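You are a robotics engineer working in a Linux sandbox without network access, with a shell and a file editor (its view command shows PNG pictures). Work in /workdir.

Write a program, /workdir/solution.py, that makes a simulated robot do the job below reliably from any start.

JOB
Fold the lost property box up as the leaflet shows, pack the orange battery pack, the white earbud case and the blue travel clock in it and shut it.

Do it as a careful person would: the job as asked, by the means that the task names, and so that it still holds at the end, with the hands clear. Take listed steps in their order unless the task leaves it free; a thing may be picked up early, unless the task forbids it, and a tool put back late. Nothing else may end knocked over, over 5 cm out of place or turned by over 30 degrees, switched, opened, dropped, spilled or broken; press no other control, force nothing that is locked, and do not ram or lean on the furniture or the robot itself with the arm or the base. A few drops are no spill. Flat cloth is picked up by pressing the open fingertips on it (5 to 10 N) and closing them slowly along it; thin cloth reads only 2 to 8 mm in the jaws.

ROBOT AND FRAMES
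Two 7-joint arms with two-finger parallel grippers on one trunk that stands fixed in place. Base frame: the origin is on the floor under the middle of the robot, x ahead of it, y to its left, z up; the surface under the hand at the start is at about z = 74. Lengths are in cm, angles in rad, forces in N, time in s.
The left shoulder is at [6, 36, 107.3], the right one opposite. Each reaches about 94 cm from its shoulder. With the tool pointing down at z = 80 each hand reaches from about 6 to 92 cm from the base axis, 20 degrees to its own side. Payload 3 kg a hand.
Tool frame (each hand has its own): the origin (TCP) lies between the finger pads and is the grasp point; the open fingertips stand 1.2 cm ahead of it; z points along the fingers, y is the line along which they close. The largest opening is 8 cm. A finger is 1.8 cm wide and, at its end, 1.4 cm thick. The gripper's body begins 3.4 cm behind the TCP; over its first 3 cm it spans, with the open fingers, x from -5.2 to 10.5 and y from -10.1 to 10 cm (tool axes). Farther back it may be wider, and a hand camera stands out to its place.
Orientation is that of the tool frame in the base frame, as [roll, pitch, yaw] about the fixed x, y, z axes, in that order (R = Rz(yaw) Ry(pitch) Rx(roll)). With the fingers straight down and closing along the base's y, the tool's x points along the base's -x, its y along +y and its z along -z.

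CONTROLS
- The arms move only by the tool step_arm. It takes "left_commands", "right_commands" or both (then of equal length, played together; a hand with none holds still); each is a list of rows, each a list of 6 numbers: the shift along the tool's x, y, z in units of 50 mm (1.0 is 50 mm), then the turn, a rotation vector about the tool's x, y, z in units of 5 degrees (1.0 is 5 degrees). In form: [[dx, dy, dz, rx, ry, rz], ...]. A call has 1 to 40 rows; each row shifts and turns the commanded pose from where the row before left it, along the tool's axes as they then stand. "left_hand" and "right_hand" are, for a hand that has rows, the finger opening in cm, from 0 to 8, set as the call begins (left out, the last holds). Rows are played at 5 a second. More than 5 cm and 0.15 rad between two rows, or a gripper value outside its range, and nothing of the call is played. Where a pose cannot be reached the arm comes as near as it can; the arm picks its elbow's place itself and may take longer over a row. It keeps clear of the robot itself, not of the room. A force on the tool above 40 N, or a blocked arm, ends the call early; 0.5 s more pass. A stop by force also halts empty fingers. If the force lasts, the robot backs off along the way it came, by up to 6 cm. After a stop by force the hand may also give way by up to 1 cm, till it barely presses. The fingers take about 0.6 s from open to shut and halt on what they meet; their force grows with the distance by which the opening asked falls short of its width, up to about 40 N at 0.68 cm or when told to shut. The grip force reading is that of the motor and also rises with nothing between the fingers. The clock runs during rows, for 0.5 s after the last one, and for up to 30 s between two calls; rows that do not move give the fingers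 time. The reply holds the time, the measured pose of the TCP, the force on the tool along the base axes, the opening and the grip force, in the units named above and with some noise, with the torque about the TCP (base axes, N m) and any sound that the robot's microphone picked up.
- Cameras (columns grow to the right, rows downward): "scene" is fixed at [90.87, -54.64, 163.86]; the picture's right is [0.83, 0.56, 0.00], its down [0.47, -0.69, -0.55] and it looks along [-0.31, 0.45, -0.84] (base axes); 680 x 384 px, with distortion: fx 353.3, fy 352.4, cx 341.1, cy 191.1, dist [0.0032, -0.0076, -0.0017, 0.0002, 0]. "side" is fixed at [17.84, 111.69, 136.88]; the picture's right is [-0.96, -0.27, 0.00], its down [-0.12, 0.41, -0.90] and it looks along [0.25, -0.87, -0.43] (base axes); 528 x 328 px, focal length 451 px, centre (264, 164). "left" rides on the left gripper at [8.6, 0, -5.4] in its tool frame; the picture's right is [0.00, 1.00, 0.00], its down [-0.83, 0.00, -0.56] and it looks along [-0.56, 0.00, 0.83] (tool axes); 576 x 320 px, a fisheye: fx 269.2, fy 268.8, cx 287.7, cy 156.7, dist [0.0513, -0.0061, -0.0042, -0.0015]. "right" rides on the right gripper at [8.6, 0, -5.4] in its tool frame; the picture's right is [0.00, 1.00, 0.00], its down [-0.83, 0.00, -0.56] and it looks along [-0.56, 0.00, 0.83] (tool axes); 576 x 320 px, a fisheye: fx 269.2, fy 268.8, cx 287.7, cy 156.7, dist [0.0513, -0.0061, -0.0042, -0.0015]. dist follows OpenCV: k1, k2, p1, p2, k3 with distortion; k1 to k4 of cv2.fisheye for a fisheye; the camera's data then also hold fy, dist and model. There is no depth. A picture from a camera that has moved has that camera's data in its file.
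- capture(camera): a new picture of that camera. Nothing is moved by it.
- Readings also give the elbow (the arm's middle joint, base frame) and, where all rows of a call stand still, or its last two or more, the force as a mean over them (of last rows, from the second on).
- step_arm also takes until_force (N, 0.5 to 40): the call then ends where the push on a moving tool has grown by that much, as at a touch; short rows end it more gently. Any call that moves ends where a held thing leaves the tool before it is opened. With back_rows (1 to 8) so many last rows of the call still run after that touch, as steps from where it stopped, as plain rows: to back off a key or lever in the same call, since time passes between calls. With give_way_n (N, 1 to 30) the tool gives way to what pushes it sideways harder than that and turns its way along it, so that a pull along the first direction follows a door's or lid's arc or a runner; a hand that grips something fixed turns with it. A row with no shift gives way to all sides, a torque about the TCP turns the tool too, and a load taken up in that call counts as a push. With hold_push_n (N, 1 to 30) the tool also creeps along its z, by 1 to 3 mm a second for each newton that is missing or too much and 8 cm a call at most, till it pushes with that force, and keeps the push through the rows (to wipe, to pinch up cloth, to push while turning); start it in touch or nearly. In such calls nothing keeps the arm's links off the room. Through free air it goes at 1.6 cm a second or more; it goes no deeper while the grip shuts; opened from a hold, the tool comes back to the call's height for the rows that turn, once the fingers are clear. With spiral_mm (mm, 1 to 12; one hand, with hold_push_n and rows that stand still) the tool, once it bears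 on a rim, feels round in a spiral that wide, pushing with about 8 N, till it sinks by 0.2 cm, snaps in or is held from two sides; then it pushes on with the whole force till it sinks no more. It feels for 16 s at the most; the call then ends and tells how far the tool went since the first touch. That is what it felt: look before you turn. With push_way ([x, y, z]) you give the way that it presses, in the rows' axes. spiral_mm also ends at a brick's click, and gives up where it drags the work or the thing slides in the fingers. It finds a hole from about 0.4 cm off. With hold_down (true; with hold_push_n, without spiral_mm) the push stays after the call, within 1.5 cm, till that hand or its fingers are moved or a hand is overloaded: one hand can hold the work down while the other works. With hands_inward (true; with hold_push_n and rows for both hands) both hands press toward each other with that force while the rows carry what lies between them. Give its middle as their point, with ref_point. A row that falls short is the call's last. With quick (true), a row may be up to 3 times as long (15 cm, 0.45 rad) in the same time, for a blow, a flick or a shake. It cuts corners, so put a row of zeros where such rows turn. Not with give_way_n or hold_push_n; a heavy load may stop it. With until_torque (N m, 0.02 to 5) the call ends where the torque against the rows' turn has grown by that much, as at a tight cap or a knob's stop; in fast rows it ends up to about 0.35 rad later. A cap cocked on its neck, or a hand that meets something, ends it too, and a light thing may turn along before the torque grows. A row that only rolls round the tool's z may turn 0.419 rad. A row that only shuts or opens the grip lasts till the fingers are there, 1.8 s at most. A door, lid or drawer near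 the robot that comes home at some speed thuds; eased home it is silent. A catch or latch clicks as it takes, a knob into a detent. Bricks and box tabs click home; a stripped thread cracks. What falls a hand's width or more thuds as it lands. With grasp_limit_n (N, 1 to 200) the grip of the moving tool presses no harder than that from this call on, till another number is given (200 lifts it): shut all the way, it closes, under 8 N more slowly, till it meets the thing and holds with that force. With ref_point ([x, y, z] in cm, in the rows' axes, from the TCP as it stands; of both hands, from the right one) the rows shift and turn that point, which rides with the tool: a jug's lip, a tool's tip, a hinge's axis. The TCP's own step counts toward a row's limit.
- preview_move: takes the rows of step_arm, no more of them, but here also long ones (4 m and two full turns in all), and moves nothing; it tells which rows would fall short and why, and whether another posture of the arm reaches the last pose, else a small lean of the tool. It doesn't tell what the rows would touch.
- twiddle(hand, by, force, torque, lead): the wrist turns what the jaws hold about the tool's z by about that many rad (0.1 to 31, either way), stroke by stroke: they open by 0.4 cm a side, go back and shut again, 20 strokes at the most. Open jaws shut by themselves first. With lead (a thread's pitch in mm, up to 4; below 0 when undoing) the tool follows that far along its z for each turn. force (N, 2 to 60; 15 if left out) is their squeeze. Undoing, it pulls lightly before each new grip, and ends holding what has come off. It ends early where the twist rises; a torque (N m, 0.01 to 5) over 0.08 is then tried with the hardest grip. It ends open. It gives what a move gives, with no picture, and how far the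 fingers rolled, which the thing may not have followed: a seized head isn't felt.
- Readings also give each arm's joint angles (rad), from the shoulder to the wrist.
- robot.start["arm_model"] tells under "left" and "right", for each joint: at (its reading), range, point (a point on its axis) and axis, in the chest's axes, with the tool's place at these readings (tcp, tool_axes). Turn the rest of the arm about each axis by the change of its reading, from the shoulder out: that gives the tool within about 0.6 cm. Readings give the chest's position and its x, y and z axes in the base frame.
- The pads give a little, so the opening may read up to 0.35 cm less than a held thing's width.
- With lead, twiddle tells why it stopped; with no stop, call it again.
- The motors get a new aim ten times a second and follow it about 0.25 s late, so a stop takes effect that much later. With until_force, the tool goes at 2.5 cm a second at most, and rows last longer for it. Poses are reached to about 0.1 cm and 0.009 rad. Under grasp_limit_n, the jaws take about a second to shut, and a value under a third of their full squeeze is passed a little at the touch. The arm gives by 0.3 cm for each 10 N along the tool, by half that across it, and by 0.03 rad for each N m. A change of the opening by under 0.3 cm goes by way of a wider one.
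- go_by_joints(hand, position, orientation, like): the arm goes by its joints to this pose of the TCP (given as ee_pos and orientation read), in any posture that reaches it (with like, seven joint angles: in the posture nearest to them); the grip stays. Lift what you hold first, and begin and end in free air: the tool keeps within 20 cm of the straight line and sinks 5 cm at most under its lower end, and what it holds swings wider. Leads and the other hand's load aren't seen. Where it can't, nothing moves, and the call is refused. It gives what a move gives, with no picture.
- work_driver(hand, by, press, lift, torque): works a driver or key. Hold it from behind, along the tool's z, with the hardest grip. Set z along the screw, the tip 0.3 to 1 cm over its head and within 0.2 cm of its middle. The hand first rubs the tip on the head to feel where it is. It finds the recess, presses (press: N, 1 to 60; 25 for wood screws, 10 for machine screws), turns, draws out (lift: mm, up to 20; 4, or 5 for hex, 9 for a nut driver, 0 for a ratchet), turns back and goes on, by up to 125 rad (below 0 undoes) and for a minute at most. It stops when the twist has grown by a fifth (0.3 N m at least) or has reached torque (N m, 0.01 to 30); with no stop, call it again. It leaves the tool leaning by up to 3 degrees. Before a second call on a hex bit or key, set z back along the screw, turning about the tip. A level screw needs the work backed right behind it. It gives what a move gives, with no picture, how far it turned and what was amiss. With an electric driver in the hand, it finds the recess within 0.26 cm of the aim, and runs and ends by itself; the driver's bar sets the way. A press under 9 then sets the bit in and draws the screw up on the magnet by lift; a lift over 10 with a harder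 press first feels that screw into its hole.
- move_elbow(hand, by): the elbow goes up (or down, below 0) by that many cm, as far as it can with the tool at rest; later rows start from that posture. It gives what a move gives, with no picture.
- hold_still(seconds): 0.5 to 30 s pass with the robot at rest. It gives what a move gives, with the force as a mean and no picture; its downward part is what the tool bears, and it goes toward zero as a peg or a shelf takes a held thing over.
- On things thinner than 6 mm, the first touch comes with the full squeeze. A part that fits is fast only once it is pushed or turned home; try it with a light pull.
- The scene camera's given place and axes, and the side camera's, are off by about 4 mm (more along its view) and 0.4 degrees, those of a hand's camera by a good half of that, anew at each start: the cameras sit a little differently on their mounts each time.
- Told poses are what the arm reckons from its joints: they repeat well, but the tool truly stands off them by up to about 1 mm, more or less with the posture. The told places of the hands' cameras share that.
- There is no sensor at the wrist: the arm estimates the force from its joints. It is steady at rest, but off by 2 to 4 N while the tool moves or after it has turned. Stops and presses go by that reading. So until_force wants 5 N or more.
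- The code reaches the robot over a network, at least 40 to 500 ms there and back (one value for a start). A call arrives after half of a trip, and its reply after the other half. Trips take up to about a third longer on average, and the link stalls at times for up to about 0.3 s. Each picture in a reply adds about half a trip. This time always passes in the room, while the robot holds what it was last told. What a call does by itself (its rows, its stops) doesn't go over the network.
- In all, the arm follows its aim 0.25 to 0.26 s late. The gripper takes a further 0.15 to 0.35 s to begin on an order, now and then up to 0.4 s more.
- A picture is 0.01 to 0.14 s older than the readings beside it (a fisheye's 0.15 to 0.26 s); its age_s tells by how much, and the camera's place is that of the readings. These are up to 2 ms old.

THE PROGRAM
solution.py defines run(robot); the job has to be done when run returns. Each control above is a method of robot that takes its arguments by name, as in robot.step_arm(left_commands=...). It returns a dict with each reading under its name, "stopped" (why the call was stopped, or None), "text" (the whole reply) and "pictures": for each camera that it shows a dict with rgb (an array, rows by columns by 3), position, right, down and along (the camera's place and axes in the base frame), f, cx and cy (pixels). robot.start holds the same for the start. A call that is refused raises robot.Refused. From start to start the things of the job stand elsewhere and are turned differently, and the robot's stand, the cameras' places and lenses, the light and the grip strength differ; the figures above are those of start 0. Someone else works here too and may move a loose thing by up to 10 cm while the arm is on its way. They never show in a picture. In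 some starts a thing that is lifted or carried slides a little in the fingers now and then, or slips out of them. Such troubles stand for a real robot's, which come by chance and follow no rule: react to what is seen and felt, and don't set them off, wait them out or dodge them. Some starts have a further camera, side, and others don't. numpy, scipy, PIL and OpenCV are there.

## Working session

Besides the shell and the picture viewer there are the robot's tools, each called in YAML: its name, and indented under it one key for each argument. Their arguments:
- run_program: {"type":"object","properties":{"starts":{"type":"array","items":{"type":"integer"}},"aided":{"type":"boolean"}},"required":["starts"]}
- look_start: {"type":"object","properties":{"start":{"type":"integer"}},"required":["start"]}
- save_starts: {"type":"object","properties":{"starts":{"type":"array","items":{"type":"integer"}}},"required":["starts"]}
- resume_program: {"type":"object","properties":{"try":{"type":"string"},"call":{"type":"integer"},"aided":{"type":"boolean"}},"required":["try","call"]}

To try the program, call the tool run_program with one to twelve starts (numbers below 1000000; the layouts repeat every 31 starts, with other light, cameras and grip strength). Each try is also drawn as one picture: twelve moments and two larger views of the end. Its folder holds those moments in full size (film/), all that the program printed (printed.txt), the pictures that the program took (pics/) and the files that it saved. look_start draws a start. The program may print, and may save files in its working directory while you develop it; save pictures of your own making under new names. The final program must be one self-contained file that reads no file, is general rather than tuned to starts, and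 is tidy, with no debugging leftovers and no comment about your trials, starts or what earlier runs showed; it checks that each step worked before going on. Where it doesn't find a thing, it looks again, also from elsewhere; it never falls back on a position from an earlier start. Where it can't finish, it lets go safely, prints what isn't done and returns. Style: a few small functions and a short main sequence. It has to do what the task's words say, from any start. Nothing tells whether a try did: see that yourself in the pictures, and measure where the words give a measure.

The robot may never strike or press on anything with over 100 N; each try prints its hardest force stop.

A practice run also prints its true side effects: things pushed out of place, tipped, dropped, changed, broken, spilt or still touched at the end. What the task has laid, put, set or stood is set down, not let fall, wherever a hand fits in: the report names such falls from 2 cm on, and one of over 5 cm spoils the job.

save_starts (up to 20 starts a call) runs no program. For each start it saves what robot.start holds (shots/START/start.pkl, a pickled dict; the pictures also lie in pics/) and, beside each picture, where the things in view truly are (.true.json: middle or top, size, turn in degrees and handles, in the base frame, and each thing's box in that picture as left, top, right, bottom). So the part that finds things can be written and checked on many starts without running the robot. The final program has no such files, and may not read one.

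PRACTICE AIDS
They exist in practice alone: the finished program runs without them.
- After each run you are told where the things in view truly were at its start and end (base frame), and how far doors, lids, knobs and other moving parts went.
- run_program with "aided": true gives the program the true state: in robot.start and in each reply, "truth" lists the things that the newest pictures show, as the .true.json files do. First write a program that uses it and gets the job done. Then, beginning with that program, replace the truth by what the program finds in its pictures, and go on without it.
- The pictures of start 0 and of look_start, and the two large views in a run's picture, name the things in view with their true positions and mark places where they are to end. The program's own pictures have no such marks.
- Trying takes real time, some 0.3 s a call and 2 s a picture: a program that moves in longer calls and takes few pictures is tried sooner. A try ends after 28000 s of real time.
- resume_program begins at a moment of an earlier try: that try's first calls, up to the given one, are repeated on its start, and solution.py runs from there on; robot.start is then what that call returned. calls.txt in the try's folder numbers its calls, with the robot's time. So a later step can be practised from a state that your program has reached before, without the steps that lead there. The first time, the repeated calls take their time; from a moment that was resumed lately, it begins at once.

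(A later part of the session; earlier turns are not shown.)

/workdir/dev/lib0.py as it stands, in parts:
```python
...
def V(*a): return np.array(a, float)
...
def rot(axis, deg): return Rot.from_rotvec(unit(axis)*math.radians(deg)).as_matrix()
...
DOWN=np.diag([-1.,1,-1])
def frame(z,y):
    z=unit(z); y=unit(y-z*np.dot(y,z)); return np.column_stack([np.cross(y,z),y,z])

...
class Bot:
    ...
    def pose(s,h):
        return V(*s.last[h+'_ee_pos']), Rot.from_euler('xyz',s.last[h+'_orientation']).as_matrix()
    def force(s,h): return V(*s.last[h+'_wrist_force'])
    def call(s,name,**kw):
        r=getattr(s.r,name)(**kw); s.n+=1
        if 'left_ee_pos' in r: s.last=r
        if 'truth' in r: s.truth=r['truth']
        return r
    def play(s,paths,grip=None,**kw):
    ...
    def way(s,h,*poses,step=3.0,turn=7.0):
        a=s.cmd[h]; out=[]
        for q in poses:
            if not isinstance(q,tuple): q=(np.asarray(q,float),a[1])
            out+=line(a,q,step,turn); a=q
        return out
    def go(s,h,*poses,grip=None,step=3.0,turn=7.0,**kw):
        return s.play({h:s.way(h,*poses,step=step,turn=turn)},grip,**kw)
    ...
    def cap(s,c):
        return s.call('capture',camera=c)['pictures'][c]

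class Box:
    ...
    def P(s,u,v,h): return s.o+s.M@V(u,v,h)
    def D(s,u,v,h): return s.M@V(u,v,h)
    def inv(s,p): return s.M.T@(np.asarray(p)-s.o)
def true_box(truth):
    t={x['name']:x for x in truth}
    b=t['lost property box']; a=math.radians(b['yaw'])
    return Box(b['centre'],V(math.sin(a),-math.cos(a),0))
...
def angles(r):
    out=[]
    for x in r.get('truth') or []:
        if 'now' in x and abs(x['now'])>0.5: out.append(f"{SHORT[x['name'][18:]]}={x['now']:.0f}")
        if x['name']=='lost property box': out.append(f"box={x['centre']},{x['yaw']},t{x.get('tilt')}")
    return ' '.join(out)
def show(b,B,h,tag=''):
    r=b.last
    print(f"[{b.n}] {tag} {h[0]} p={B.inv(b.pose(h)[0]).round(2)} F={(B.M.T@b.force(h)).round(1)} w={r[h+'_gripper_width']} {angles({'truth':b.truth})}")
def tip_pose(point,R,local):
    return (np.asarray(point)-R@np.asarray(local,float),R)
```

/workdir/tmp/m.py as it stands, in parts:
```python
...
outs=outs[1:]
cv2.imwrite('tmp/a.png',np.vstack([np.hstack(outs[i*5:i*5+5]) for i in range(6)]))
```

run_program:
  starts: [0]
  aided: true

```text
start 0: the program ran to its end; ended at 47 s after 36 calls; force stops 0; side effects: parcel is still touched; picture: runs/006_start0/film.png
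truly, at the start (base frame, cm): lost property box middle [49.7, 7.9, 74.1], turned -168.0 degrees; orange battery pack middle [46.3, -35.9, 75.0], turned 118.0 degrees; lost property box inside top [49.7, 7.7, 74.2], turned -168.0 degrees; white earbud case middle [62.0, -49.9, 75.1], turned -145.0 degrees; blue travel clock middle [64.1, 34.8, 74.9], turned 67.0 degrees; lost property box front wall middle [47.4, 18.7, 74.1], turned to -0.0 degrees (shut 90.0, open 0.0); lost property box wall top middle [46.8, 21.5, 74.1], turned to -0.0 degrees (shut 90.0, open 0.0); lost property box inner wall middle [46.2, 24.2, 74.1], turned to -0.0 degrees (shut 90.0, open 0.0); lost property box left front ear middle [59.3, 21.3, 74.1], turned to -0.0 degrees (shut 90.0, open 0.0); lost property box right front ear middle [35.5, 16.2, 74.1], turned to -0.0 degrees (shut 90.0, open 0.0); lost property box left side middle [61.6, 10.4, 74.1], turned to 0.0 degrees (shut 90.0, open 0.0); lost property box right side middle [37.8, 5.3, 74.1], turned to 0.0 degrees (shut 90.0, open 0.0); lost property box lid flap middle [56.4, -23.5, 74.1], turned to 0.0 degrees (shut 90.0, open 0.0); lost property box back wall middle [52.0, -3.0, 74.1], turned to -0.0 degrees (shut 90.0, open 0.0); lost property box left back ear middle [63.9, -0.3, 74.1], turned to 0.0 degrees (shut 90.0, open 0.0); lost property box right back ear middle [40.1, -5.5, 74.1], turned to 0.0 degrees (shut 90.0, open 0.0)
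truly, at the end (base frame, cm): lost property box middle [49.6, 7.8, 74.1], turned -167.0 degrees; orange battery pack middle [46.3, -35.9, 75.0], turned 118.0 degrees; lost property box inside top [49.6, 7.7, 74.2], turned -167.0 degrees; white earbud case middle [62.0, -49.9, 75.1], turned -145.0 degrees; blue travel clock middle [64.1, 34.8, 74.9], turned 67.0 degrees; lost property box back wall middle [52.1, -3.0, 74.1], turned to 0.0 degrees (shut 90.0, open 0.0); lost property box left back ear middle [63.9, -0.1, 74.1], turned to 0.0 degrees (shut 90.0, open 0.0); lost property box right back ear middle [40.2, -5.6, 74.1], turned to 0.0 degrees (shut 90.0, open 0.0); lost property box left side middle [61.5, 10.6, 74.1], turned to 0.0 degrees (shut 90.0, open 0.0); lost property box right side middle [37.7, 5.1, 74.1], turned to 0.0 degrees (shut 90.0, open 0.0); lost property box left front ear middle [58.9, 21.4, 74.1], turned to 0.0 degrees (shut 90.0, open 0.0); lost property box lid middle [54.5, -13.4, 74.1], turned to -0.0 degrees (shut 90.0, open 0.0); lost property box front wall middle [47.1, 18.6, 74.1], turned to -0.0 degrees (shut 90.0, open 0.0); lost property box left lid wing middle [65.6, -11.2, 74.1], turned to 0.0 degrees (shut 90.0, open 0.0); lost property box right lid wing middle [43.6, -16.3, 74.1], turned to 0.0 degrees (shut 90.0, open 0.0); lost property box wall top middle [46.4, 21.4, 74.1], turned to -0.0 degrees (shut 90.0, open 0.0)
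truly, parts that move: lost property box front wall turns from 90 (shut) to 0 (open) degrees: -0 at the start, -0 to -0 on the way, -0 at the end; lost property box wall top turns from 90 (shut) to 0 (open) degrees: -0 at the start, -0 to -0 on the way, -0 at the end; lost property box inner wall turns from 90 (shut) to 0 (open) degrees: -0 at the start, -0 to -0 on the way, -0 at the end; lost property box left front ear turns from 90 (shut) to 0 (open) degrees: -0 at the start, -0 to -0 on the way, 0 at the end; lost property box right front ear turns from 90 (shut) to 0 (open) degrees: -0 at the start, -0 to -0 on the way, -0 at the end; lost property box left side turns from 90 (shut) to 0 (open) degrees: 0 at the start, 0 to 0 on the way, 0 at the end; lost property box right side turns from 90 (shut) to 0 (open) degrees: 0 at the start, 0 to 0 on the way, 0 at the end; lost property box lid flap turns from 90 (shut) to 0 (open) degrees: 0 at the start, 0 to 0 on the way, 0 at the end
[3] touch r p=[ 0.07 -6.29  1.65] F=[-0.4  1.   2.9] w=0.0 box=[49.7, 7.9, 74.1],-168.0,t0
[5] hold r p=[ 0.06 -6.32  1.59] F=[-5.8  1.3  8.7] w=0.0 box=[49.7, 7.9, 74.1],-168.0,t0
[6]  l p=[12.62  5.2   2.57] F=[2.7 2.9 0.3] w=6.0 box=[49.7, 7.9, 74.1],-168.0,t0
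[7] touch l p=[12.56  5.26  1.61] F=[-1.   0.3  0.2] w=6.0 box=[49.7, 7.9, 74.1],-168.0,t0
0.2808236311406489
[9] 15.0 l p=[12.12  5.3   1.6 ] F=[ 2.1 -0.4  1.4] w=6.03 box=[49.7, 7.9, 74.1],-168.0,t0
[11] 14.8 l p=[11.95  5.26  1.59] F=[ 2.3 -0.3  0.7] w=6.03 box=[49.7, 7.9, 74.1],-168.0,t0
[13] 14.7 l p=[11.91  5.25  1.58] F=[ 2.6 -0.1  0.9] w=6.03 box=[49.7, 7.9, 74.1],-168.0,t0
[15] 14.6 l p=[11.72  5.26  1.59] F=[ 2.8 -1.2  0.7] w=6.03 box=[49.7, 7.8, 74.1],-168.0,t0
[19] 5 l p=[11.64  5.24  1.9 ] F=[ 0.6 -1.4 -2.5] w=6.0 box=[49.6, 7.8, 74.1],-167.0,t0
[21] 10 l p=[11.62  5.27  2.24] F=[ 0.5 -2.1 -2.6] w=6.0 box=[49.6, 7.8, 74.1],-167.0,t0
[23] 20 l p=[11.35  5.24  2.94] F=[ 0.5 -2.4 -2.2] w=6.0 box=[49.6, 7.8, 74.1],-167.0,t0
[25] 30 l p=[10.97  5.23  3.54] F=[-0.5 -2.4 -2. ] w=6.0 box=[49.6, 7.8, 74.1],-167.0,t0
[27] 45 l p=[10.24  5.21  4.38] F=[-0.6 -1.7 -2.4] w=6.0 box=[49.6, 7.8, 74.1],-167.0,t0
[29] 60 l p=[9.17 5.22 4.95] F=[ 0.8 -1.3 -1. ] w=6.0 box=[49.6, 7.8, 74.1],-167.0,t0
[31] 75 l p=[7.95 5.25 5.45] F=[-0.1 -1.8 -2.2] w=6.0 box=[49.6, 7.8, 74.1],-167.0,t0
[35] off l p=[10.92  5.28 14.37] F=[ 0.1 -2.5 -1.8] w=6.0 box=[49.6, 7.8, 74.1],-167.0,t0
[36] off l p=[10.92  5.26 14.37] F=[ 0.6 -2.9 -1.4] w=6.0 box=[49.6, 7.8, 74.1],-167.0,t0
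```

```bash
cd /workdir; cat > dev/mont.py <<'EOF'
import sys,glob,cv2,numpy as np
# usage: mont.py rundir pattern cols scale [x0 y0 x1 y1]
d,pat,cols,sc=sys.argv[1],sys.argv[2],int(sys.argv[3]),float(sys.argv[4])
if not d.startswith('runs'): d=sorted(glob.glob(f'runs/{d}*'))[-1] if d!='last' else sorted(glob.glob('runs/*'))[-1]
fs=[]
for p in pat.split(','): fs+=[f for f in sorted(glob.glob(f'{d}/{p}.png')) if '000_' not in f]
ims=[]
for f in fs:
    im=cv2.imread(f)
    if len(sys.argv)>5:
        x0,y0,x1,y1=map(int,sys.argv[5:9]); im=im[y0:y1,x0:x1]
    im=np.clip(im*min(2.0,230/np.percentile(im,98)),0,255).astype(np.uint8)
    im=cv2.resize(im,None,fx=sc,fy=sc,interpolation=cv2.INTER_CUBIC)
    cv2.putText(im,f.split('/')[-1][:-4],(3,14),0,.5,(0,255,255),1); ims.append(im)
H=max(i.shape[0] for i in ims); W=max(i.shape[1] for i in ims)
ims=[cv2.copyMakeBorder(i,0,H-i.shape[0],0,W-i.shape[1],0) for i in ims]
while len(ims)%cols: ims.append(ims[0]*0)
out=np.vstack([np.hstack(ims[i:i+cols]) for i in range(0,len(ims),cols)])
cv2.imwrite('tmp/a.png',out); print(d,len(fs),out.shape)
EOF
ls runs/006_start0/pics | grep png; python3 dev/mont.py last 'pics/01*_left,pics/01*_side' 2 1.5
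```

```text
000_left.png
000_right.png
000_scene.png
000_side.png
019_left.png
020_side.png
038_left.png
039_side.png
runs/006_start0 1 (480, 1728, 3)
```

View /workdir/tmp/a.png

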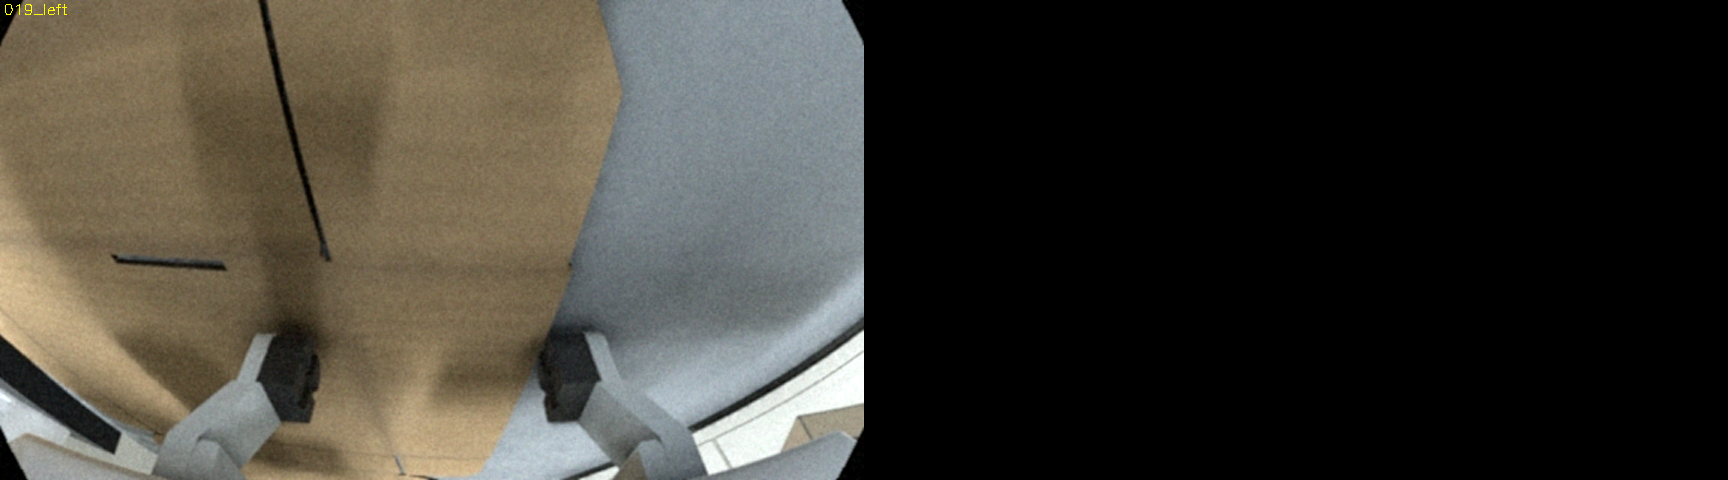

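```bash
cd /workdir; cat > dev/e1.py <<'EOF'
def run(robot):
    b=Bot(robot); B=true_box(robot.start['truth'])
    Rh=rot(B.v,-12)@frame(-Z,B.v)
    Rl=rot(B.v,2)@frame(-Z,B.u)
    b.play({'right':b.way('right',(B.P(-8,-2,8),Rh)),'left':b.way('left',(B.P(15,8,12),Rl))},grip={'right':7,'left':6})
    b.go('right',tip_pose(B.P(-7,0,1),Rh,(0,0,1.2)))
    b.go('right',tip_pose(B.P(-7,0,-0.5),Rh,(0,0,1.2)),step=0.2,until_force=6); show(b,B,'right','touch')
    b.go('right',b.cmd['right'][0]-Z*0.6); b.call('hold_still',seconds=0.5); show(b,B,'right','hold')
    pad=(0,3.0,1.2)
    b.go('left',tip_pose(B.P(15.5,2,1.2),Rl,pad)); show(b,B,'left')
    b.go('left',tip_pose(B.P(15.5,2,-0.5),Rl,pad),step=0.2,until_force=6); show(b,B,'left','touch')
    h0=B.inv(b.cmd['left'][0]+Rl@V(*pad))[2]; print(h0)
    for u in (14.8,14.6,14.4,14.2):
        b.go('left',tip_pose(B.P(u,2,h0-0.1),Rl,pad),step=0.2); b.call('hold_still',seconds=0.5); show(b,B,'left',u)
    b.cap('left'); b.cap('side')
    for a in (5,10,20,30,45):
        r=4.6; t=math.radians(a)
        b.go('left',tip_pose(B.P(9.6+r*math.cos(t),2,h0+r*math.sin(t)*0.9),Rl,pad),step=0.3); b.call('hold_still',seconds=0.5); show(b,B,'left',a)
    b.cap('left'); b.cap('side')
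    b.go('left',b.cmd['left'][0]+B.D(3,0,1));b.go('left',b.cmd['left'][0]+B.D(0,0,8)); show(b,B,'left','off')
    b.call('hold_still',seconds=5); show(b,B,'left','off')
EOF
cat dev/lib0.py dev/e1.py > solution.py
```

```text
(no output)
```

run_program:
  starts: [0]
  aided: true

```text
start 0: the program ran to its end; ended at 42 s after 32 calls; force stops 0; side effects: parcel is still touched; picture: runs/007_start0/film.png
truly, at the start (base frame, cm): lost property box middle [49.7, 7.9, 74.1], turned -168.0 degrees; orange battery pack middle [46.3, -35.9, 75.0], turned 118.0 degrees; lost property box inside top [49.7, 7.7, 74.2], turned -168.0 degrees; white earbud case middle [62.0, -49.9, 75.1], turned -145.0 degrees; blue travel clock middle [64.1, 34.8, 74.9], turned 67.0 degrees; lost property box front wall middle [47.4, 18.7, 74.1], turned to -0.0 degrees (shut 90.0, open 0.0); lost property box wall top middle [46.8, 21.5, 74.1], turned to -0.0 degrees (shut 90.0, open 0.0); lost property box inner wall middle [46.2, 24.2, 74.1], turned to -0.0 degrees (shut 90.0, open 0.0); lost property box left front ear middle [59.3, 21.3, 74.1], turned to -0.0 degrees (shut 90.0, open 0.0); lost property box right front ear middle [35.5, 16.2, 74.1], turned to -0.0 degrees (shut 90.0, open 0.0); lost property box left side middle [61.6, 10.4, 74.1], turned to 0.0 degrees (shut 90.0, open 0.0); lost property box right side middle [37.8, 5.3, 74.1], turned to 0.0 degrees (shut 90.0, open 0.0); lost property box lid flap middle [56.4, -23.5, 74.1], turned to 0.0 degrees (shut 90.0, open 0.0); lost property box back wall middle [52.0, -3.0, 74.1], turned to -0.0 degrees (shut 90.0, open 0.0); lost property box left back ear middle [63.9, -0.3, 74.1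], turned to 0.0 degrees (shut 90.0, open 0.0); lost property box right back ear middle [40.1, -5.5, 74.1], turned to 0.0 degrees (shut 90.0, open 0.0)
truly, at the end (base frame, cm): lost property box middle [49.1, 7.8, 74.1], turned -167.0 degrees; orange battery pack middle [46.3, -35.9, 75.0], turned 118.0 degrees; lost property box inside top [49.1, 7.7, 74.2], turned -167.0 degrees; white earbud case middle [62.0, -49.9, 75.1], turned -145.0 degrees; blue travel clock middle [64.1, 34.8, 74.9], turned 67.0 degrees; lost property box right side middle [37.2, 5.0, 74.1], turned to 0.1 degrees (shut 90.0, open 0.0); lost property box right front ear middle [34.7, 15.8, 74.1], turned to 0.0 degrees (shut 90.0, open 0.0); lost property box right back ear middle [39.8, -5.7, 74.1], turned to 0.1 degrees (shut 90.0, open 0.0); lost property box front wall middle [46.6, 18.5, 74.1], turned to 0.0 degrees (shut 90.0, open 0.0); lost property box back wall middle [51.7, -3.0, 74.1], turned to 0.0 degrees (shut 90.0, open 0.0); lost property box left side middle [61.0, 10.6, 74.1], turned to 0.1 degrees (shut 90.0, open 0.0); lost property box wall top middle [45.9, 21.3, 74.1], turned to 0.0 degrees (shut 90.0, open 0.0); lost property box left front ear middle [58.4, 21.4, 74.1], turned to 0.0 degrees (shut 90.0, open 0.0); lost property box inner wall middle [45.3, 24.0, 74.1], turned to 0.0 degrees (shut 90.0, open 0.0); lost property box left back ear middle [63.5, -0.1, 74.1], turned to 0.0 degrees (shut 90.0, open 0.0); lost property box right lid wing middle [43.2, -16.4, 74.1], turned to 0.0 degrees (shut 90.0, open 0.0)
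truly, parts that move: lost property box front wall turns from 90 (shut) to 0 (open) degrees: -0 at the start, -0 to -0 on the way, 0 at the end; lost property box wall top turns from 90 (shut) to 0 (open) degrees: -0 at the start, -0 to -0 on the way, 0 at the end; lost property box inner wall turns from 90 (shut) to 0 (open) degrees: -0 at the start, -0 to -0 on the way, 0 at the end; lost property box left front ear turns from 90 (shut) to 0 (open) degrees: -0 at the start, -0 to -0 on the way, 0 at the end; lost property box right front ear turns from 90 (shut) to 0 (open) degrees: -0 at the start, -0 to -0 on the way, 0 at the end; lost property box left side turns from 90 (shut) to 0 (open) degrees: 0 at the start, 0 to 0.1 on the way, 0.1 at the end; lost property box right side turns from 90 (shut) to 0 (open) degrees: 0 at the start, 0 to 0.1 on the way, 0.1 at the end; lost property box lid flap turns from 90 (shut) to 0 (open) degrees: 0 at the start, 0 to 0 on the way, 0 at the end
[3] touch r p=[-7.27 -0.04  1.6 ] F=[ 0.3  0.3 -0.7] w=6.99 box=[49.7, 7.9, 74.1],-168.0,t0
[5] hold r p=[-7.24 -0.02  1.56] F=[-4.7 -1.8 12.6] w=7.02 box=[49.7, 7.9, 74.1],-168.0,t0
[6]  l p=[12.46  1.95  2.46] F=[2.1 1.7 0.2] w=6.0 box=[49.7, 7.9, 74.1],-168.0,t0
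[7] touch l p=[12.49  1.98  1.4 ] F=[-1.4  0.1  0.4] w=6.0 box=[49.7, 7.9, 74.1],-168.0,t0
0.09603251746958108
[9] 14.8 l p=[11.95  2.    1.36] F=[ 2.1 -1.4  0.8] w=6.03 box=[49.7, 7.9, 74.1],-168.0,t0
[11] 14.6 l p=[11.73  2.05  1.37] F=[ 2.5 -1.6  1.2] w=6.03 box=[49.6, 7.9, 74.1],-168.0,t0
[13] 14.4 l p=[11.55  2.06  1.37] F=[ 2.8 -1.2  0.7] w=6.03 box=[49.5, 7.8, 74.1],-167.0,t0
[15] 14.2 l p=[11.35  2.08  1.39] F=[ 2.6 -0.7  0.4] w=6.03 box=[49.3, 7.8, 74.1],-167.0,t0
[19] 5 l p=[11.24  2.1   1.71] F=[ 0.8 -1.8 -1.7] w=6.0 box=[49.1, 7.8, 74.1],-167.0,t0
[21] 10 l p=[11.16  2.01  2.02] F=[ 0.5 -1.9 -1.9] w=6.0 box=[49.1, 7.8, 74.1],-167.0,t0
[23] 20 l p=[10.98  2.07  2.79] F=[ 0.2 -1.3 -1.5] w=6.0 box=[49.1, 7.8, 74.1],-167.0,t0
[25] 30 l p=[10.63  2.02  3.43] F=[ 1.2 -1.7 -1.6] w=6.0 box=[49.1, 7.8, 74.1],-167.0,t0
[27] 45 l p=[9.89 2.   4.25] F=[ 0.8 -0.5 -1.8] w=6.0 box=[49.1, 7.8, 74.1],-167.0,t0
[31] off l p=[12.9   2.01 13.32] F=[ 0.3 -1.9 -2.7] w=6.0 box=[49.1, 7.8, 74.1],-167.0,t0
[32] off l p=[12.92  2.   13.3 ] F=[-0.  -1.9 -2.1] w=6.0 box=[49.1, 7.8, 74.1],-167.0,t0
```

```bash
cd /workdir; python3 - <<'EOF'
s=open('dev/lib0.py').read()
a=s.index('def show'); e=s.index('def tip_pose')
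s=s[:a]+'''def show(b,B,h,tag=''):
    r=b.last; o='left' if h=='right' else 'right'
    print(f"[{b.n}] {tag} {h[0]} p={B.inv(b.pose(h)[0]).round(2)} F={(B.M.T@b.force(h)).round(1)} w={r[h+'_gripper_width']} oF={(B.M.T@b.force(o)).round().astype(int)} {angles({'truth':b.truth})}")
'''+s[e:]
open('dev/lib0.py','w').write(s)
s=open('dev/e1.py').read()
s=s.replace("b.go('right',b.cmd['right'][0]-Z*0.6); b.call('hold_still',seconds=0.5)","b.play({'right':[b.cmd['right']]*5},hold_push_n=15,hold_down=True)")
open('dev/e1.py','w').write(s)
EOF
cat dev/lib0.py dev/e1.py > solution.py
```

```text
(no output)
```

run_program:
  starts: [0]
  aided: true

```text
start 0: the program ran to its end; ended at 42 s after 31 calls; force stops 0; side effects: parcel is still touched; picture: runs/008_start0/film.png
truly, at the start (base frame, cm): lost property box middle [49.7, 7.9, 74.1], turned -168.0 degrees; orange battery pack middle [46.3, -35.9, 75.0], turned 118.0 degrees; lost property box inside top [49.7, 7.7, 74.2], turned -168.0 degrees; white earbud case middle [62.0, -49.9, 75.1], turned -145.0 degrees; blue travel clock middle [64.1, 34.8, 74.9], turned 67.0 degrees; lost property box front wall middle [47.4, 18.7, 74.1], turned to -0.0 degrees (shut 90.0, open 0.0); lost property box wall top middle [46.8, 21.5, 74.1], turned to -0.0 degrees (shut 90.0, open 0.0); lost property box inner wall middle [46.2, 24.2, 74.1], turned to -0.0 degrees (shut 90.0, open 0.0); lost property box left front ear middle [59.3, 21.3, 74.1], turned to -0.0 degrees (shut 90.0, open 0.0); lost property box right front ear middle [35.5, 16.2, 74.1], turned to -0.0 degrees (shut 90.0, open 0.0); lost property box left side middle [61.6, 10.4, 74.1], turned to 0.0 degrees (shut 90.0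, open 0.0); lost property box right side middle [37.8, 5.3, 74.1], turned to 0.0 degrees (shut 90.0, open 0.0); lost property box lid flap middle [56.4, -23.5, 74.1], turned to 0.0 degrees (shut 90.0, open 0.0); lost property box back wall middle [52.0, -3.0, 74.1], turned to -0.0 degrees (shut 90.0, open 0.0); lost property box left back ear middle [63.9, -0.3, 74.1], turned to 0.0 degrees (shut 90.0, open 0.0); lost property box right back ear middle [40.1, -5.5, 74.1], turned to 0.0 degrees (shut 90.0, open 0.0)
truly, at the end (base frame, cm): lost property box middle [49.8, 8.0, 74.1], turned -168.0 degrees; orange battery pack middle [46.3, -35.9, 75.0], turned 118.0 degrees; lost property box inside top [49.8, 7.9, 74.2], turned -168.0 degrees; white earbud case middle [62.0, -49.9, 75.1], turned -145.0 degrees; blue travel clock middle [64.1, 34.8, 74.9], turned 67.0 degrees; lost property box right side middle [37.8, 5.4, 74.1], turned to 0.1 degrees (shut 90.0, open 0.0); lost property box right back ear middle [40.2, -5.3, 74.1], turned to 0.1 degrees (shut 90.0, open 0.0); lost property box right front ear middle [35.5, 16.3, 74.1], turned to 0.0 degrees (shut 90.0, open 0.0); lost property box front wall middle [47.4, 18.9, 74.1], turned to 0.0 degrees (shut 90.0, open 0.0); lost property box left side middle [61.7, 10.7, 74.1], turned to 0.0 degrees (shut 90.0, open 0.0); lost property box back wall middle [52.1, -2.8, 74.1], turned to 0.1 degrees (shut 90.0, open 0.0); lost property box wall top middle [46.8, 21.6, 74.1], turned to -0.0 degrees (shut 90.0, open 0.0); lost property box left front ear middle [59.3, 21.5, 74.1], turned to -0.0 degrees (shut 90.0, open 0.0); lost property box inner wall middle [46.2, 24.4, 74.1], turned to -0.0 degrees (shut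 90.0, open 0.0); lost property box left back ear middle [64.0, -0.1, 74.1], turned to 0.0 degrees (shut 90.0, open 0.0); lost property box right lid wing middle [43.5, -16.0, 74.1], turned to 0.0 degrees (shut 90.0, open 0.0)
truly, parts that move: lost property box front wall turns from 90 (shut) to 0 (open) degrees: -0 at the start, -0 to -0 on the way, 0 at the end; lost property box wall top turns from 90 (shut) to 0 (open) degrees: -0 at the start, -0 to -0 on the way, -0 at the end; lost property box inner wall turns from 90 (shut) to 0 (open) degrees: -0 at the start, -0 to -0 on the way, -0 at the end; lost property box left front ear turns from 90 (shut) to 0 (open) degrees: -0 at the start, -0 to -0 on the way, -0 at the end; lost property box right front ear turns from 90 (shut) to 0 (open) degrees: -0 at the start, -0 to -0 on the way, 0 at the end; lost property box left side turns from 90 (shut) to 0 (open) degrees: 0 at the start, 0 to 9.3 on the way, 0 at the end; lost property box right side turns from 90 (shut) to 0 (open) degrees: 0 at the start, 0 to 0.1 on the way, 0.1 at the end; lost property box lid flap turns from 90 (shut) to 0 (open) degrees: 0 at the start, 0 to 0 on the way, 0 at the end
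[3] touch r p=[-7.24 -0.04  1.57] F=[ 0.1 -0.3  0.2] w=6.99 oF=[2 2 0] box=[49.7, 7.9, 74.1],-168.0,t0
[4] hold r p=[-7.14  0.03  1.56] F=[-5.2 -1.4 13.3] w=7.02 oF=[2 2 0] box=[49.8, 7.9, 74.1],-168.0,t0
[5]  l p=[12.52  1.97  2.6 ] F=[3.2 2.3 0.7] w=6.0 oF=[-6 -1 14] box=[49.8, 7.9, 74.1],-168.0,t0
[6] touch l p=[12.48  1.97  1.37] F=[-0.8 -0.8 -0.5] w=6.0 oF=[-5 -1 14] box=[49.8, 7.9, 74.1],-168.0,t0
0.06603251746957994
[8] 14.8 l p=[11.91  2.05  1.36] F=[ 1.7 -1.4  1.6] w=6.03 oF=[-5  0 14] box=[49.8, 8.0, 74.1],-168.0,t0
[10] 14.6 l p=[11.86  2.06  1.35] F=[ 5.9 -2.8  0.1] w=6.06 oF=[-6 -1 13] box=[49.8, 8.0, 74.1],-168.0,t0
[12] 14.4 l p=[11.78  2.09  1.36] F=[10.1 -1.5 -0.8] w=6.12 oF=[-6 -1 13] box=[49.8, 8.0, 74.1],-168.0,t0
[14] 14.2 l p=[11.71  2.12  1.4 ] F=[11.1 -0.6 -1. ] w=6.15 oF=[-8 -2 12] box=[49.7, 8.0, 74.1],-168.0,t0
[18] 5 l p=[11.66  2.12  1.87] F=[11.8 -0.9 -0.9] w=6.15 oF=[-9 -4 13] box=[49.7, 8.0, 74.1],-168.0,t0 S+=6
[20] 10 l p=[11.61  2.16  2.18] F=[11.6 -2.3 -1.3] w=6.12 oF=[-9 -3 13] box=[49.7, 8.0, 74.1],-168.0,t0 S+=9
[22] 20 l p=[10.97  2.02  2.79] F=[ 0.6 -2.1 -1.7] w=6.0 oF=[-7  0 14] box=[49.7, 8.0, 74.1],-168.0,t0
[24] 30 l p=[10.63  2.02  3.44] F=[ 0.4 -2.9 -1.8] w=6.0 oF=[-6  0 15] box=[49.7, 8.0, 74.1],-168.0,t0
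[26] 45 l p=[9.87 1.99 4.32] F=[ 0.  -1.4 -1.5] w=6.0 oF=[-5 -2 14] box=[49.8, 8.0, 74.1],-168.0,t0
[30] off l p=[12.85  2.06 13.29] F=[ 0.1 -1.6 -1.7] w=6.0 oF=[-4 -1 15] box=[49.8, 8.0, 74.1],-168.0,t0
[31] off l p=[12.89  2.05 13.32] F=[ 0.  -1.7 -1.2] w=6.0 oF=[-3 -2 14] box=[49.8, 8.0, 74.1],-168.0,t0
```

```bash
cd /workdir
cat > dev/e1.py <<'EOF'
def run(robot):
    b=Bot(robot); B=true_box(robot.start['truth'])
    Rh=rot(B.v,-15)@frame(-Z,B.v)
    Rp=frame(-Z,B.u); Rx=frame(-Z,B.v)
    b.play({'right':b.way('right',(B.P(-8,-2,8),Rh)),'left':b.way('left',(B.P(15,8,12),Rp))},grip={'right':7,'left':8})
    b.go('right',tip_pose(B.P(-7.5,0,0.6),Rh,(0,0,1.2)))
    b.play({'right':[b.cmd['right']]*5},hold_push_n=18,hold_down=True); show(b,B,'right','hold')
    def ang():
        return [x['now'] for x in b.truth if x['name'].endswith('left side')]
    for name,R,w,loc,pre in (('pad1.6',rot(B.v,1.6)@Rp,8,(0,4,1.2),0.3),('pad1.6',rot(B.v,1.6)@Rp,8,(0,4,1.2),0.6),
        ('x0',Rx,0,(0.9,0,1.2),0.3),('x0',Rx,0,(0.9,0,1.2),0.6),('x-3',rot(B.v,-3)@Rx,0,(0.9,0,1.2),0.4),('x+3',rot(B.v,3)@Rx,0,(0.9,0,1.2),0.4),('x-8',rot(B.v,-8)@Rx,0,(0.9,0,1.2),0.4),('x0open',Rx,5,(0.9,0,1.2),0.4)):
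        B=true_box(b.truth) if False else B
        u0=B.inv([x for x in b.truth if x['name']=='lost property box'][0]['centre'])[0]
        b.go('left',tip_pose(B.P(15.6,1,4),R,loc),tip_pose(B.P(15.6,1,0.8),R,loc),grip=w)
        b.go('left',tip_pose(B.P(15.6,1,-0.5),R,loc),step=0.15,until_force=6)
        h0=B.inv(b.cmd['left'][0]+R@V(*loc))[2]
        b.go('left',tip_pose(B.P(15.6,1,h0-0.2),R,loc),tip_pose(B.P(14.8+u0-pre,1,h0-0.2),R,loc),step=0.25); show(b,B,'left',f'{name} {pre} h0={h0:.2f}')
        r=5.2-pre
        b.play({'left':[tip_pose(B.P(9.6+u0+r*math.cos(t),1,h0+5.2*math.sin(t)),R,loc) for t in np.radians([5,10,15])]})
        out=[ang()]; F=(B.M.T@b.force('left')).round(1)
        for s in (0.5,1,2):
            b.call('hold_still',seconds=s); out.append(ang())
        b.go('left',b.cmd['left'][0]+B.D(1.5,0,0.5)); out.append(ang())
        print('    ->',out,F)
EOF
cat dev/lib0.py dev/e1.py > solution.py
```

```text
(no output)
```

run_program:
  starts: [0]
  aided: true

```text
start 0: the program ran to its end; ended at 115 s after 67 calls; force stops 0; side effects: parcel is still touched; picture: runs/009_start0/film.png
truly, at the start (base frame, cm): lost property box middle [49.7, 7.9, 74.1], turned -168.0 degrees; orange battery pack middle [46.3, -35.9, 75.0], turned 118.0 degrees; lost property box inside top [49.7, 7.7, 74.2], turned -168.0 degrees; white earbud case middle [62.0, -49.9, 75.1], turned -145.0 degrees; blue travel clock middle [64.1, 34.8, 74.9], turned 67.0 degrees; lost property box front wall middle [47.4, 18.7, 74.1], turned to -0.0 degrees (shut 90.0, open 0.0); lost property box wall top middle [46.8, 21.5, 74.1], turned to -0.0 degrees (shut 90.0, open 0.0); lost property box inner wall middle [46.2, 24.2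, 74.1], turned to -0.0 degrees (shut 90.0, open 0.0); lost property box left front ear middle [59.3, 21.3, 74.1], turned to -0.0 degrees (shut 90.0, open 0.0); lost property box right front ear middle [35.5, 16.2, 74.1], turned to -0.0 degrees (shut 90.0, open 0.0); lost property box left side middle [61.6, 10.4, 74.1], turned to 0.0 degrees (shut 90.0, open 0.0); lost property box right side middle [37.8, 5.3, 74.1], turned to 0.0 degrees (shut 90.0, open 0.0); lost property box lid flap middle [56.4, -23.5, 74.1], turned to 0.0 degrees (shut 90.0, open 0.0); lost property box back wall middle [52.0, -3.0, 74.1], turned to -0.0 degrees (shut 90.0, open 0.0); lost property box left back ear middle [63.9, -0.3, 74.1], turned to 0.0 degrees (shut 90.0, open 0.0); lost property box right back ear middle [40.1, -5.5, 74.1], turned to 0.0 degrees (shut 90.0, open 0.0)
truly, at the end (base frame, cm): lost property box middle [49.7, 8.1, 74.1], turned -168.0 degrees; orange battery pack middle [46.3, -35.9, 75.0], turned 118.0 degrees; lost property box inside top [49.8, 8.0, 74.2], turned -168.0 degrees; white earbud case middle [62.0, -49.9, 75.1], turned -145.0 degrees; blue travel clock middle [64.1, 34.8, 74.9], turned 67.0 degrees; lost property box right side middle [37.8, 5.5, 74.1], turned to 0.7 degrees (shut 90.0, open 0.0); lost property box left side middle [61.6, 10.7, 74.6], turned to 10.0 degrees (shut 90.0, open 0.0); lost property box left front ear middle [59.2, 21.6, 74.5], turned to -0.1 degrees (shut 90.0, open 0.0); lost property box right front ear middle [35.5, 16.4, 74.1], turned to 0.0 degrees (shut 90.0, open 0.0); lost property box right back ear middle [40.2, -5.3, 74.1], turned to 0.1 degrees (shut 90.0, open 0.0); lost property box left back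 ear middle [64.0, 0.0, 74.5], turned to -0.0 degrees (shut 90.0, open 0.0); lost property box front wall middle [47.4, 18.9, 74.1], turned to 0.0 degrees (shut 90.0, open 0.0); lost property box back wall middle [52.1, -2.7, 74.1], turned to 0.1 degrees (shut 90.0, open 0.0); lost property box wall top middle [46.8, 21.7, 74.1], turned to -0.0 degrees (shut 90.0, open 0.0); lost property box inner wall middle [46.2, 24.4, 74.1], turned to -0.0 degrees (shut 90.0, open 0.0); box leaflet middle [83.6, -1.4, 87.3], turned -96.0 degrees
truly, parts that move: lost property box front wall turns from 90 (shut) to 0 (open) degrees: -0 at the start, -0 to -0 on the way, 0 at the end; lost property box wall top turns from 90 (shut) to 0 (open) degrees: -0 at the start, -0 to -0 on the way, -0 at the end; lost property box inner wall turns from 90 (shut) to 0 (open) degrees: -0 at the start, -0 to -0 on the way, -0 at the end; lost property box left front ear turns from 90 (shut) to 0 (open) degrees: -0 at the start, -0.1 to -0 on the way, -0.1 at the end; lost property box right front ear turns from 90 (shut) to 0 (open) degrees: -0 at the start, -0 to -0 on the way, 0 at the end; lost property box left side turns from 90 (shut) to 0 (open) degrees: 0 at the start, 0 to 24.3 on the way, 10 at the end; lost property box right side turns from 90 (shut) to 0 (open) degrees: 0 at the start, 0 to 0.7 on the way, 0.7 at the end; lost property box lid flap turns from 90 (shut) to 0 (open) degrees: 0 at the start, 0 to 0 on the way, 0 at the end
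[3] hold r p=[-7.69  0.08  1.56] F=[-4.1 -3.2 17.6] w=6.99 oF=[ 2  2 -1] box=[49.8, 7.9, 74.1],-168.0,t0
[6] pad1.6 0.3 h0=0.05 l p=[10.88  1.04  1.34] F=[5.3 1.7 1.4] w=8.01 oF=[-3 -2 17] box=[49.8, 7.9, 74.1],-168.0,t0
    -> [[-0.0], [-0.0], [-0.0], [-0.0], [-0.0]] [-1.4 -0.1 -3. ]
[14] pad1.6 0.6 h0=0.07 l p=[10.86  1.09  1.35] F=[11.7 -1.9  1. ] w=8.01 oF=[-4 -3 17] box=[49.8, 8.0, 74.1],-168.0,t0
    -> [[0.1], [0.1], [0.1], [0.1], [0.1]] [-0.1  0.1  0.2]
[22] x0 0.3 h0=0.05 l p=[15.79  1.07  1.24] F=[4.4 1.  3.6] w=0.0 oF=[-1  0 18] box=[49.8, 8.0, 74.1],-168.0,t0
    -> [[14.3], [14.3], [14.3], [14.3], [0.0]] [ 5.9 -1.1 -0.8]
[30] x0 0.6 h0=0.00 l p=[15.75  1.04  1.25] F=[11.3 -1.6  1.3] w=0.0 oF=[-5  0 17] box=[49.8, 8.0, 74.1],-168.0,t0 S-=1
    -> [[15.6], [15.6], [15.7], [15.7], [2.6]] [ 9.8 -1.5 -1.3]
[38] x-3 0.4 h0=0.02 l p=[15.65  0.96  1.26] F=[11.  -0.8  4.3] w=0.0 oF=[-1 -1 20] box=[49.7, 8.0, 74.1],-168.0,t0 S+=3 S-=1
    -> [[17.8], [17.8], [17.8], [17.8], [5.0]] [ 8.7 -0.   1. ]
[46] x+3 0.4 h0=0.12 l p=[15.7   1.06  1.24] F=[ 7.8 -0.   1.7] w=0.0 oF=[-4 -2 18] box=[49.7, 8.1, 74.1],-168.0,t0 S+=5 S-=1
    -> [[21.0], [21.0], [21.1], [21.1], [7.4]] [ 6.1 -0.6 -0.3]
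[54] x-8 0.4 h0=0.01 l p=[15.62  1.09  1.34] F=[11.7 -0.7 -0.3] w=0.0 oF=[-2 -2 18] box=[49.8, 8.1, 74.1],-168.0,t0 S+=8 S-=1
    -> [[22.7], [22.7], [22.7], [22.7], [8.5]] [ 7.1 -0.7 -1.4]
[62] x0open 0.4 h0=0.05 l p=[15.66  0.98  1.23] F=[10.5 -2.4  2.1] w=5.07 oF=[-2 -2 18] box=[49.8, 8.1, 74.1],-168.0,t0 S+=9 S-=1
    -> [[24.2], [24.2], [24.2], [24.3], [10.0]] [ 5.9 -0.6 -0.1]
```

```bash
cd /workdir
cat > dev/steps.py <<'EOF'
TIP=V(0,0,1.2)
def tbox(b):
    t={x['name']:x for x in b.truth}
    if 'lost property box' not in t:
        b.cap('scene'); t={x['name']:x for x in b.truth}
    c=V(*t['lost property box']['centre']); a=math.radians(t['lost property box']['yaw'])
    ev=V(math.sin(a),-math.cos(a),0)
    return Box(c,ev)
def still(b,h,n): return [b.cmd[h]]*n
def touch(b,h,depth=1.5,force=6):
    return b.go(h,b.cmd[h][0]-Z*depth,step=0.25,until_force=force)
def hold(b,B,h,u,v,R,w,force=18):
    b.go(h,tip_pose(B.P(u,v,8),R,TIP),grip=w)
    b.go(h,tip_pose(B.P(u,v,0.7),R,TIP))
    b.play({h:still(b,h,4)},hold_push_n=force,hold_down=True)
def up(b,h,dz=8): b.go(h,b.cmd[h][0]+Z*dz)
def drag(b,B,T):
    spots={'left':(0,11),'right':(0,-22)}
    b.play({h:b.way(h,(B.P(*s,10),DOWN),(B.P(*s,2),DOWN)) for h,s in spots.items()},grip=0)
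    for h in spots: touch(b,h); show(b,B,h,'touch')
    h0={h:b.cmd[h][0][2]-74-0.3 for h in spots}
    a0=math.atan2(B.v[1],B.v[0]); a1=math.atan2(T.v[1],T.v[0])
    n=int(max(np.linalg.norm(B.P(*s,0)-T.P(*s,0)) for s in spots.values())/1.0)+2
    paths={h:[] for h in spots}
    for k in [0]+list(np.linspace(0,1,n)):
        a=a0+(a1-a0)*k; C=Box(B.o+(T.o-B.o)*k,(math.cos(a),math.sin(a)))
        for h,s in spots.items(): paths[h].append((C.P(*s,h0[h]),rot(Z,math.degrees(a-a0))@DOWN))
    b.play(paths); show(b,T,'left','dragged')
    b.play({h:b.way(h,b.cmd[h][0]+Z*8) for h in spots})
def side(b,B,s):
    R0=frame(-Z,B.v)
    if s>0: hold(b,B,'right',-5,-3,rot(B.v,-12)@R0,7)
    else: hold(b,B,'right',2,-4,R0,7)
    R=rot(B.v,s*3)@R0; loc=V(s*0.9,0,1.2); v=0
    P=lambda u,h,v,R=R: tip_pose(B.P(s*u,v,h),R,loc)
    b.go('left',P(15.8,10,v),P(15.8,0.8,v),grip=0)
    if s>0:
        touch(b,'left'); h0=B.inv(b.cmd['left'][0]+R@loc)[2]
    else: h0=-0.8
    b.go('left',P(15.8,h0-0.15,v),P(14.4,h0-0.15,v),step=0.25); show(b,B,'left','pressed')
    b.play({'left':[P(9.6+4.8*math.cos(t),h0+5.2*math.sin(t),v) for t in np.radians(np.arange(5,41,5))]}); show(b,B,'left','lifted')
    v=7.5
    b.go('left',P(15.6,3,0),P(15.6,1.0,v)); show(b,B,'left','free')
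    R2=rot(B.v,s*10)@R0
    path=[P(9.6+5.2*math.cos(t),max(1.0,5.2*math.sin(t)-1.3),v,R2) for t in np.radians(np.arange(25,86,7.5))]
    b.go('left',*path); show(b,B,'left','85')
    for a in (95,100,105,108,111):
        t=math.radians(a)
        b.go('left',P(9.6+4.0*math.cos(t)+0.1,0.1+4.0*math.sin(t),v,R2),step=0.5); show(b,B,'left',a)
        if a>95:
            b.go('left',P(11,4.0,v,R2),step=0.7); show(b,B,'left','   free')
    b.call('hold_still',seconds=10); show(b,B,'left','   later')
    up(b,'left'); up(b,'right')
EOF
cat > dev/e1.py <<'EOF'
def run(robot):
    b=Bot(robot); B=tbox(b)
    drag(b,B,Box((36+9,4),Y)); B=tbox(b)
    side(b,B,1); B=tbox(b)
    b.go('left',B.P(0,18,16)); b.go('right',B.P(0,-14,14)); b.go('left',B.P(-15,12,14))
    side(b,B,-1)
EOF
cat dev/lib0.py dev/steps.py dev/e1.py > solution.py
```

```text
(no output)
```

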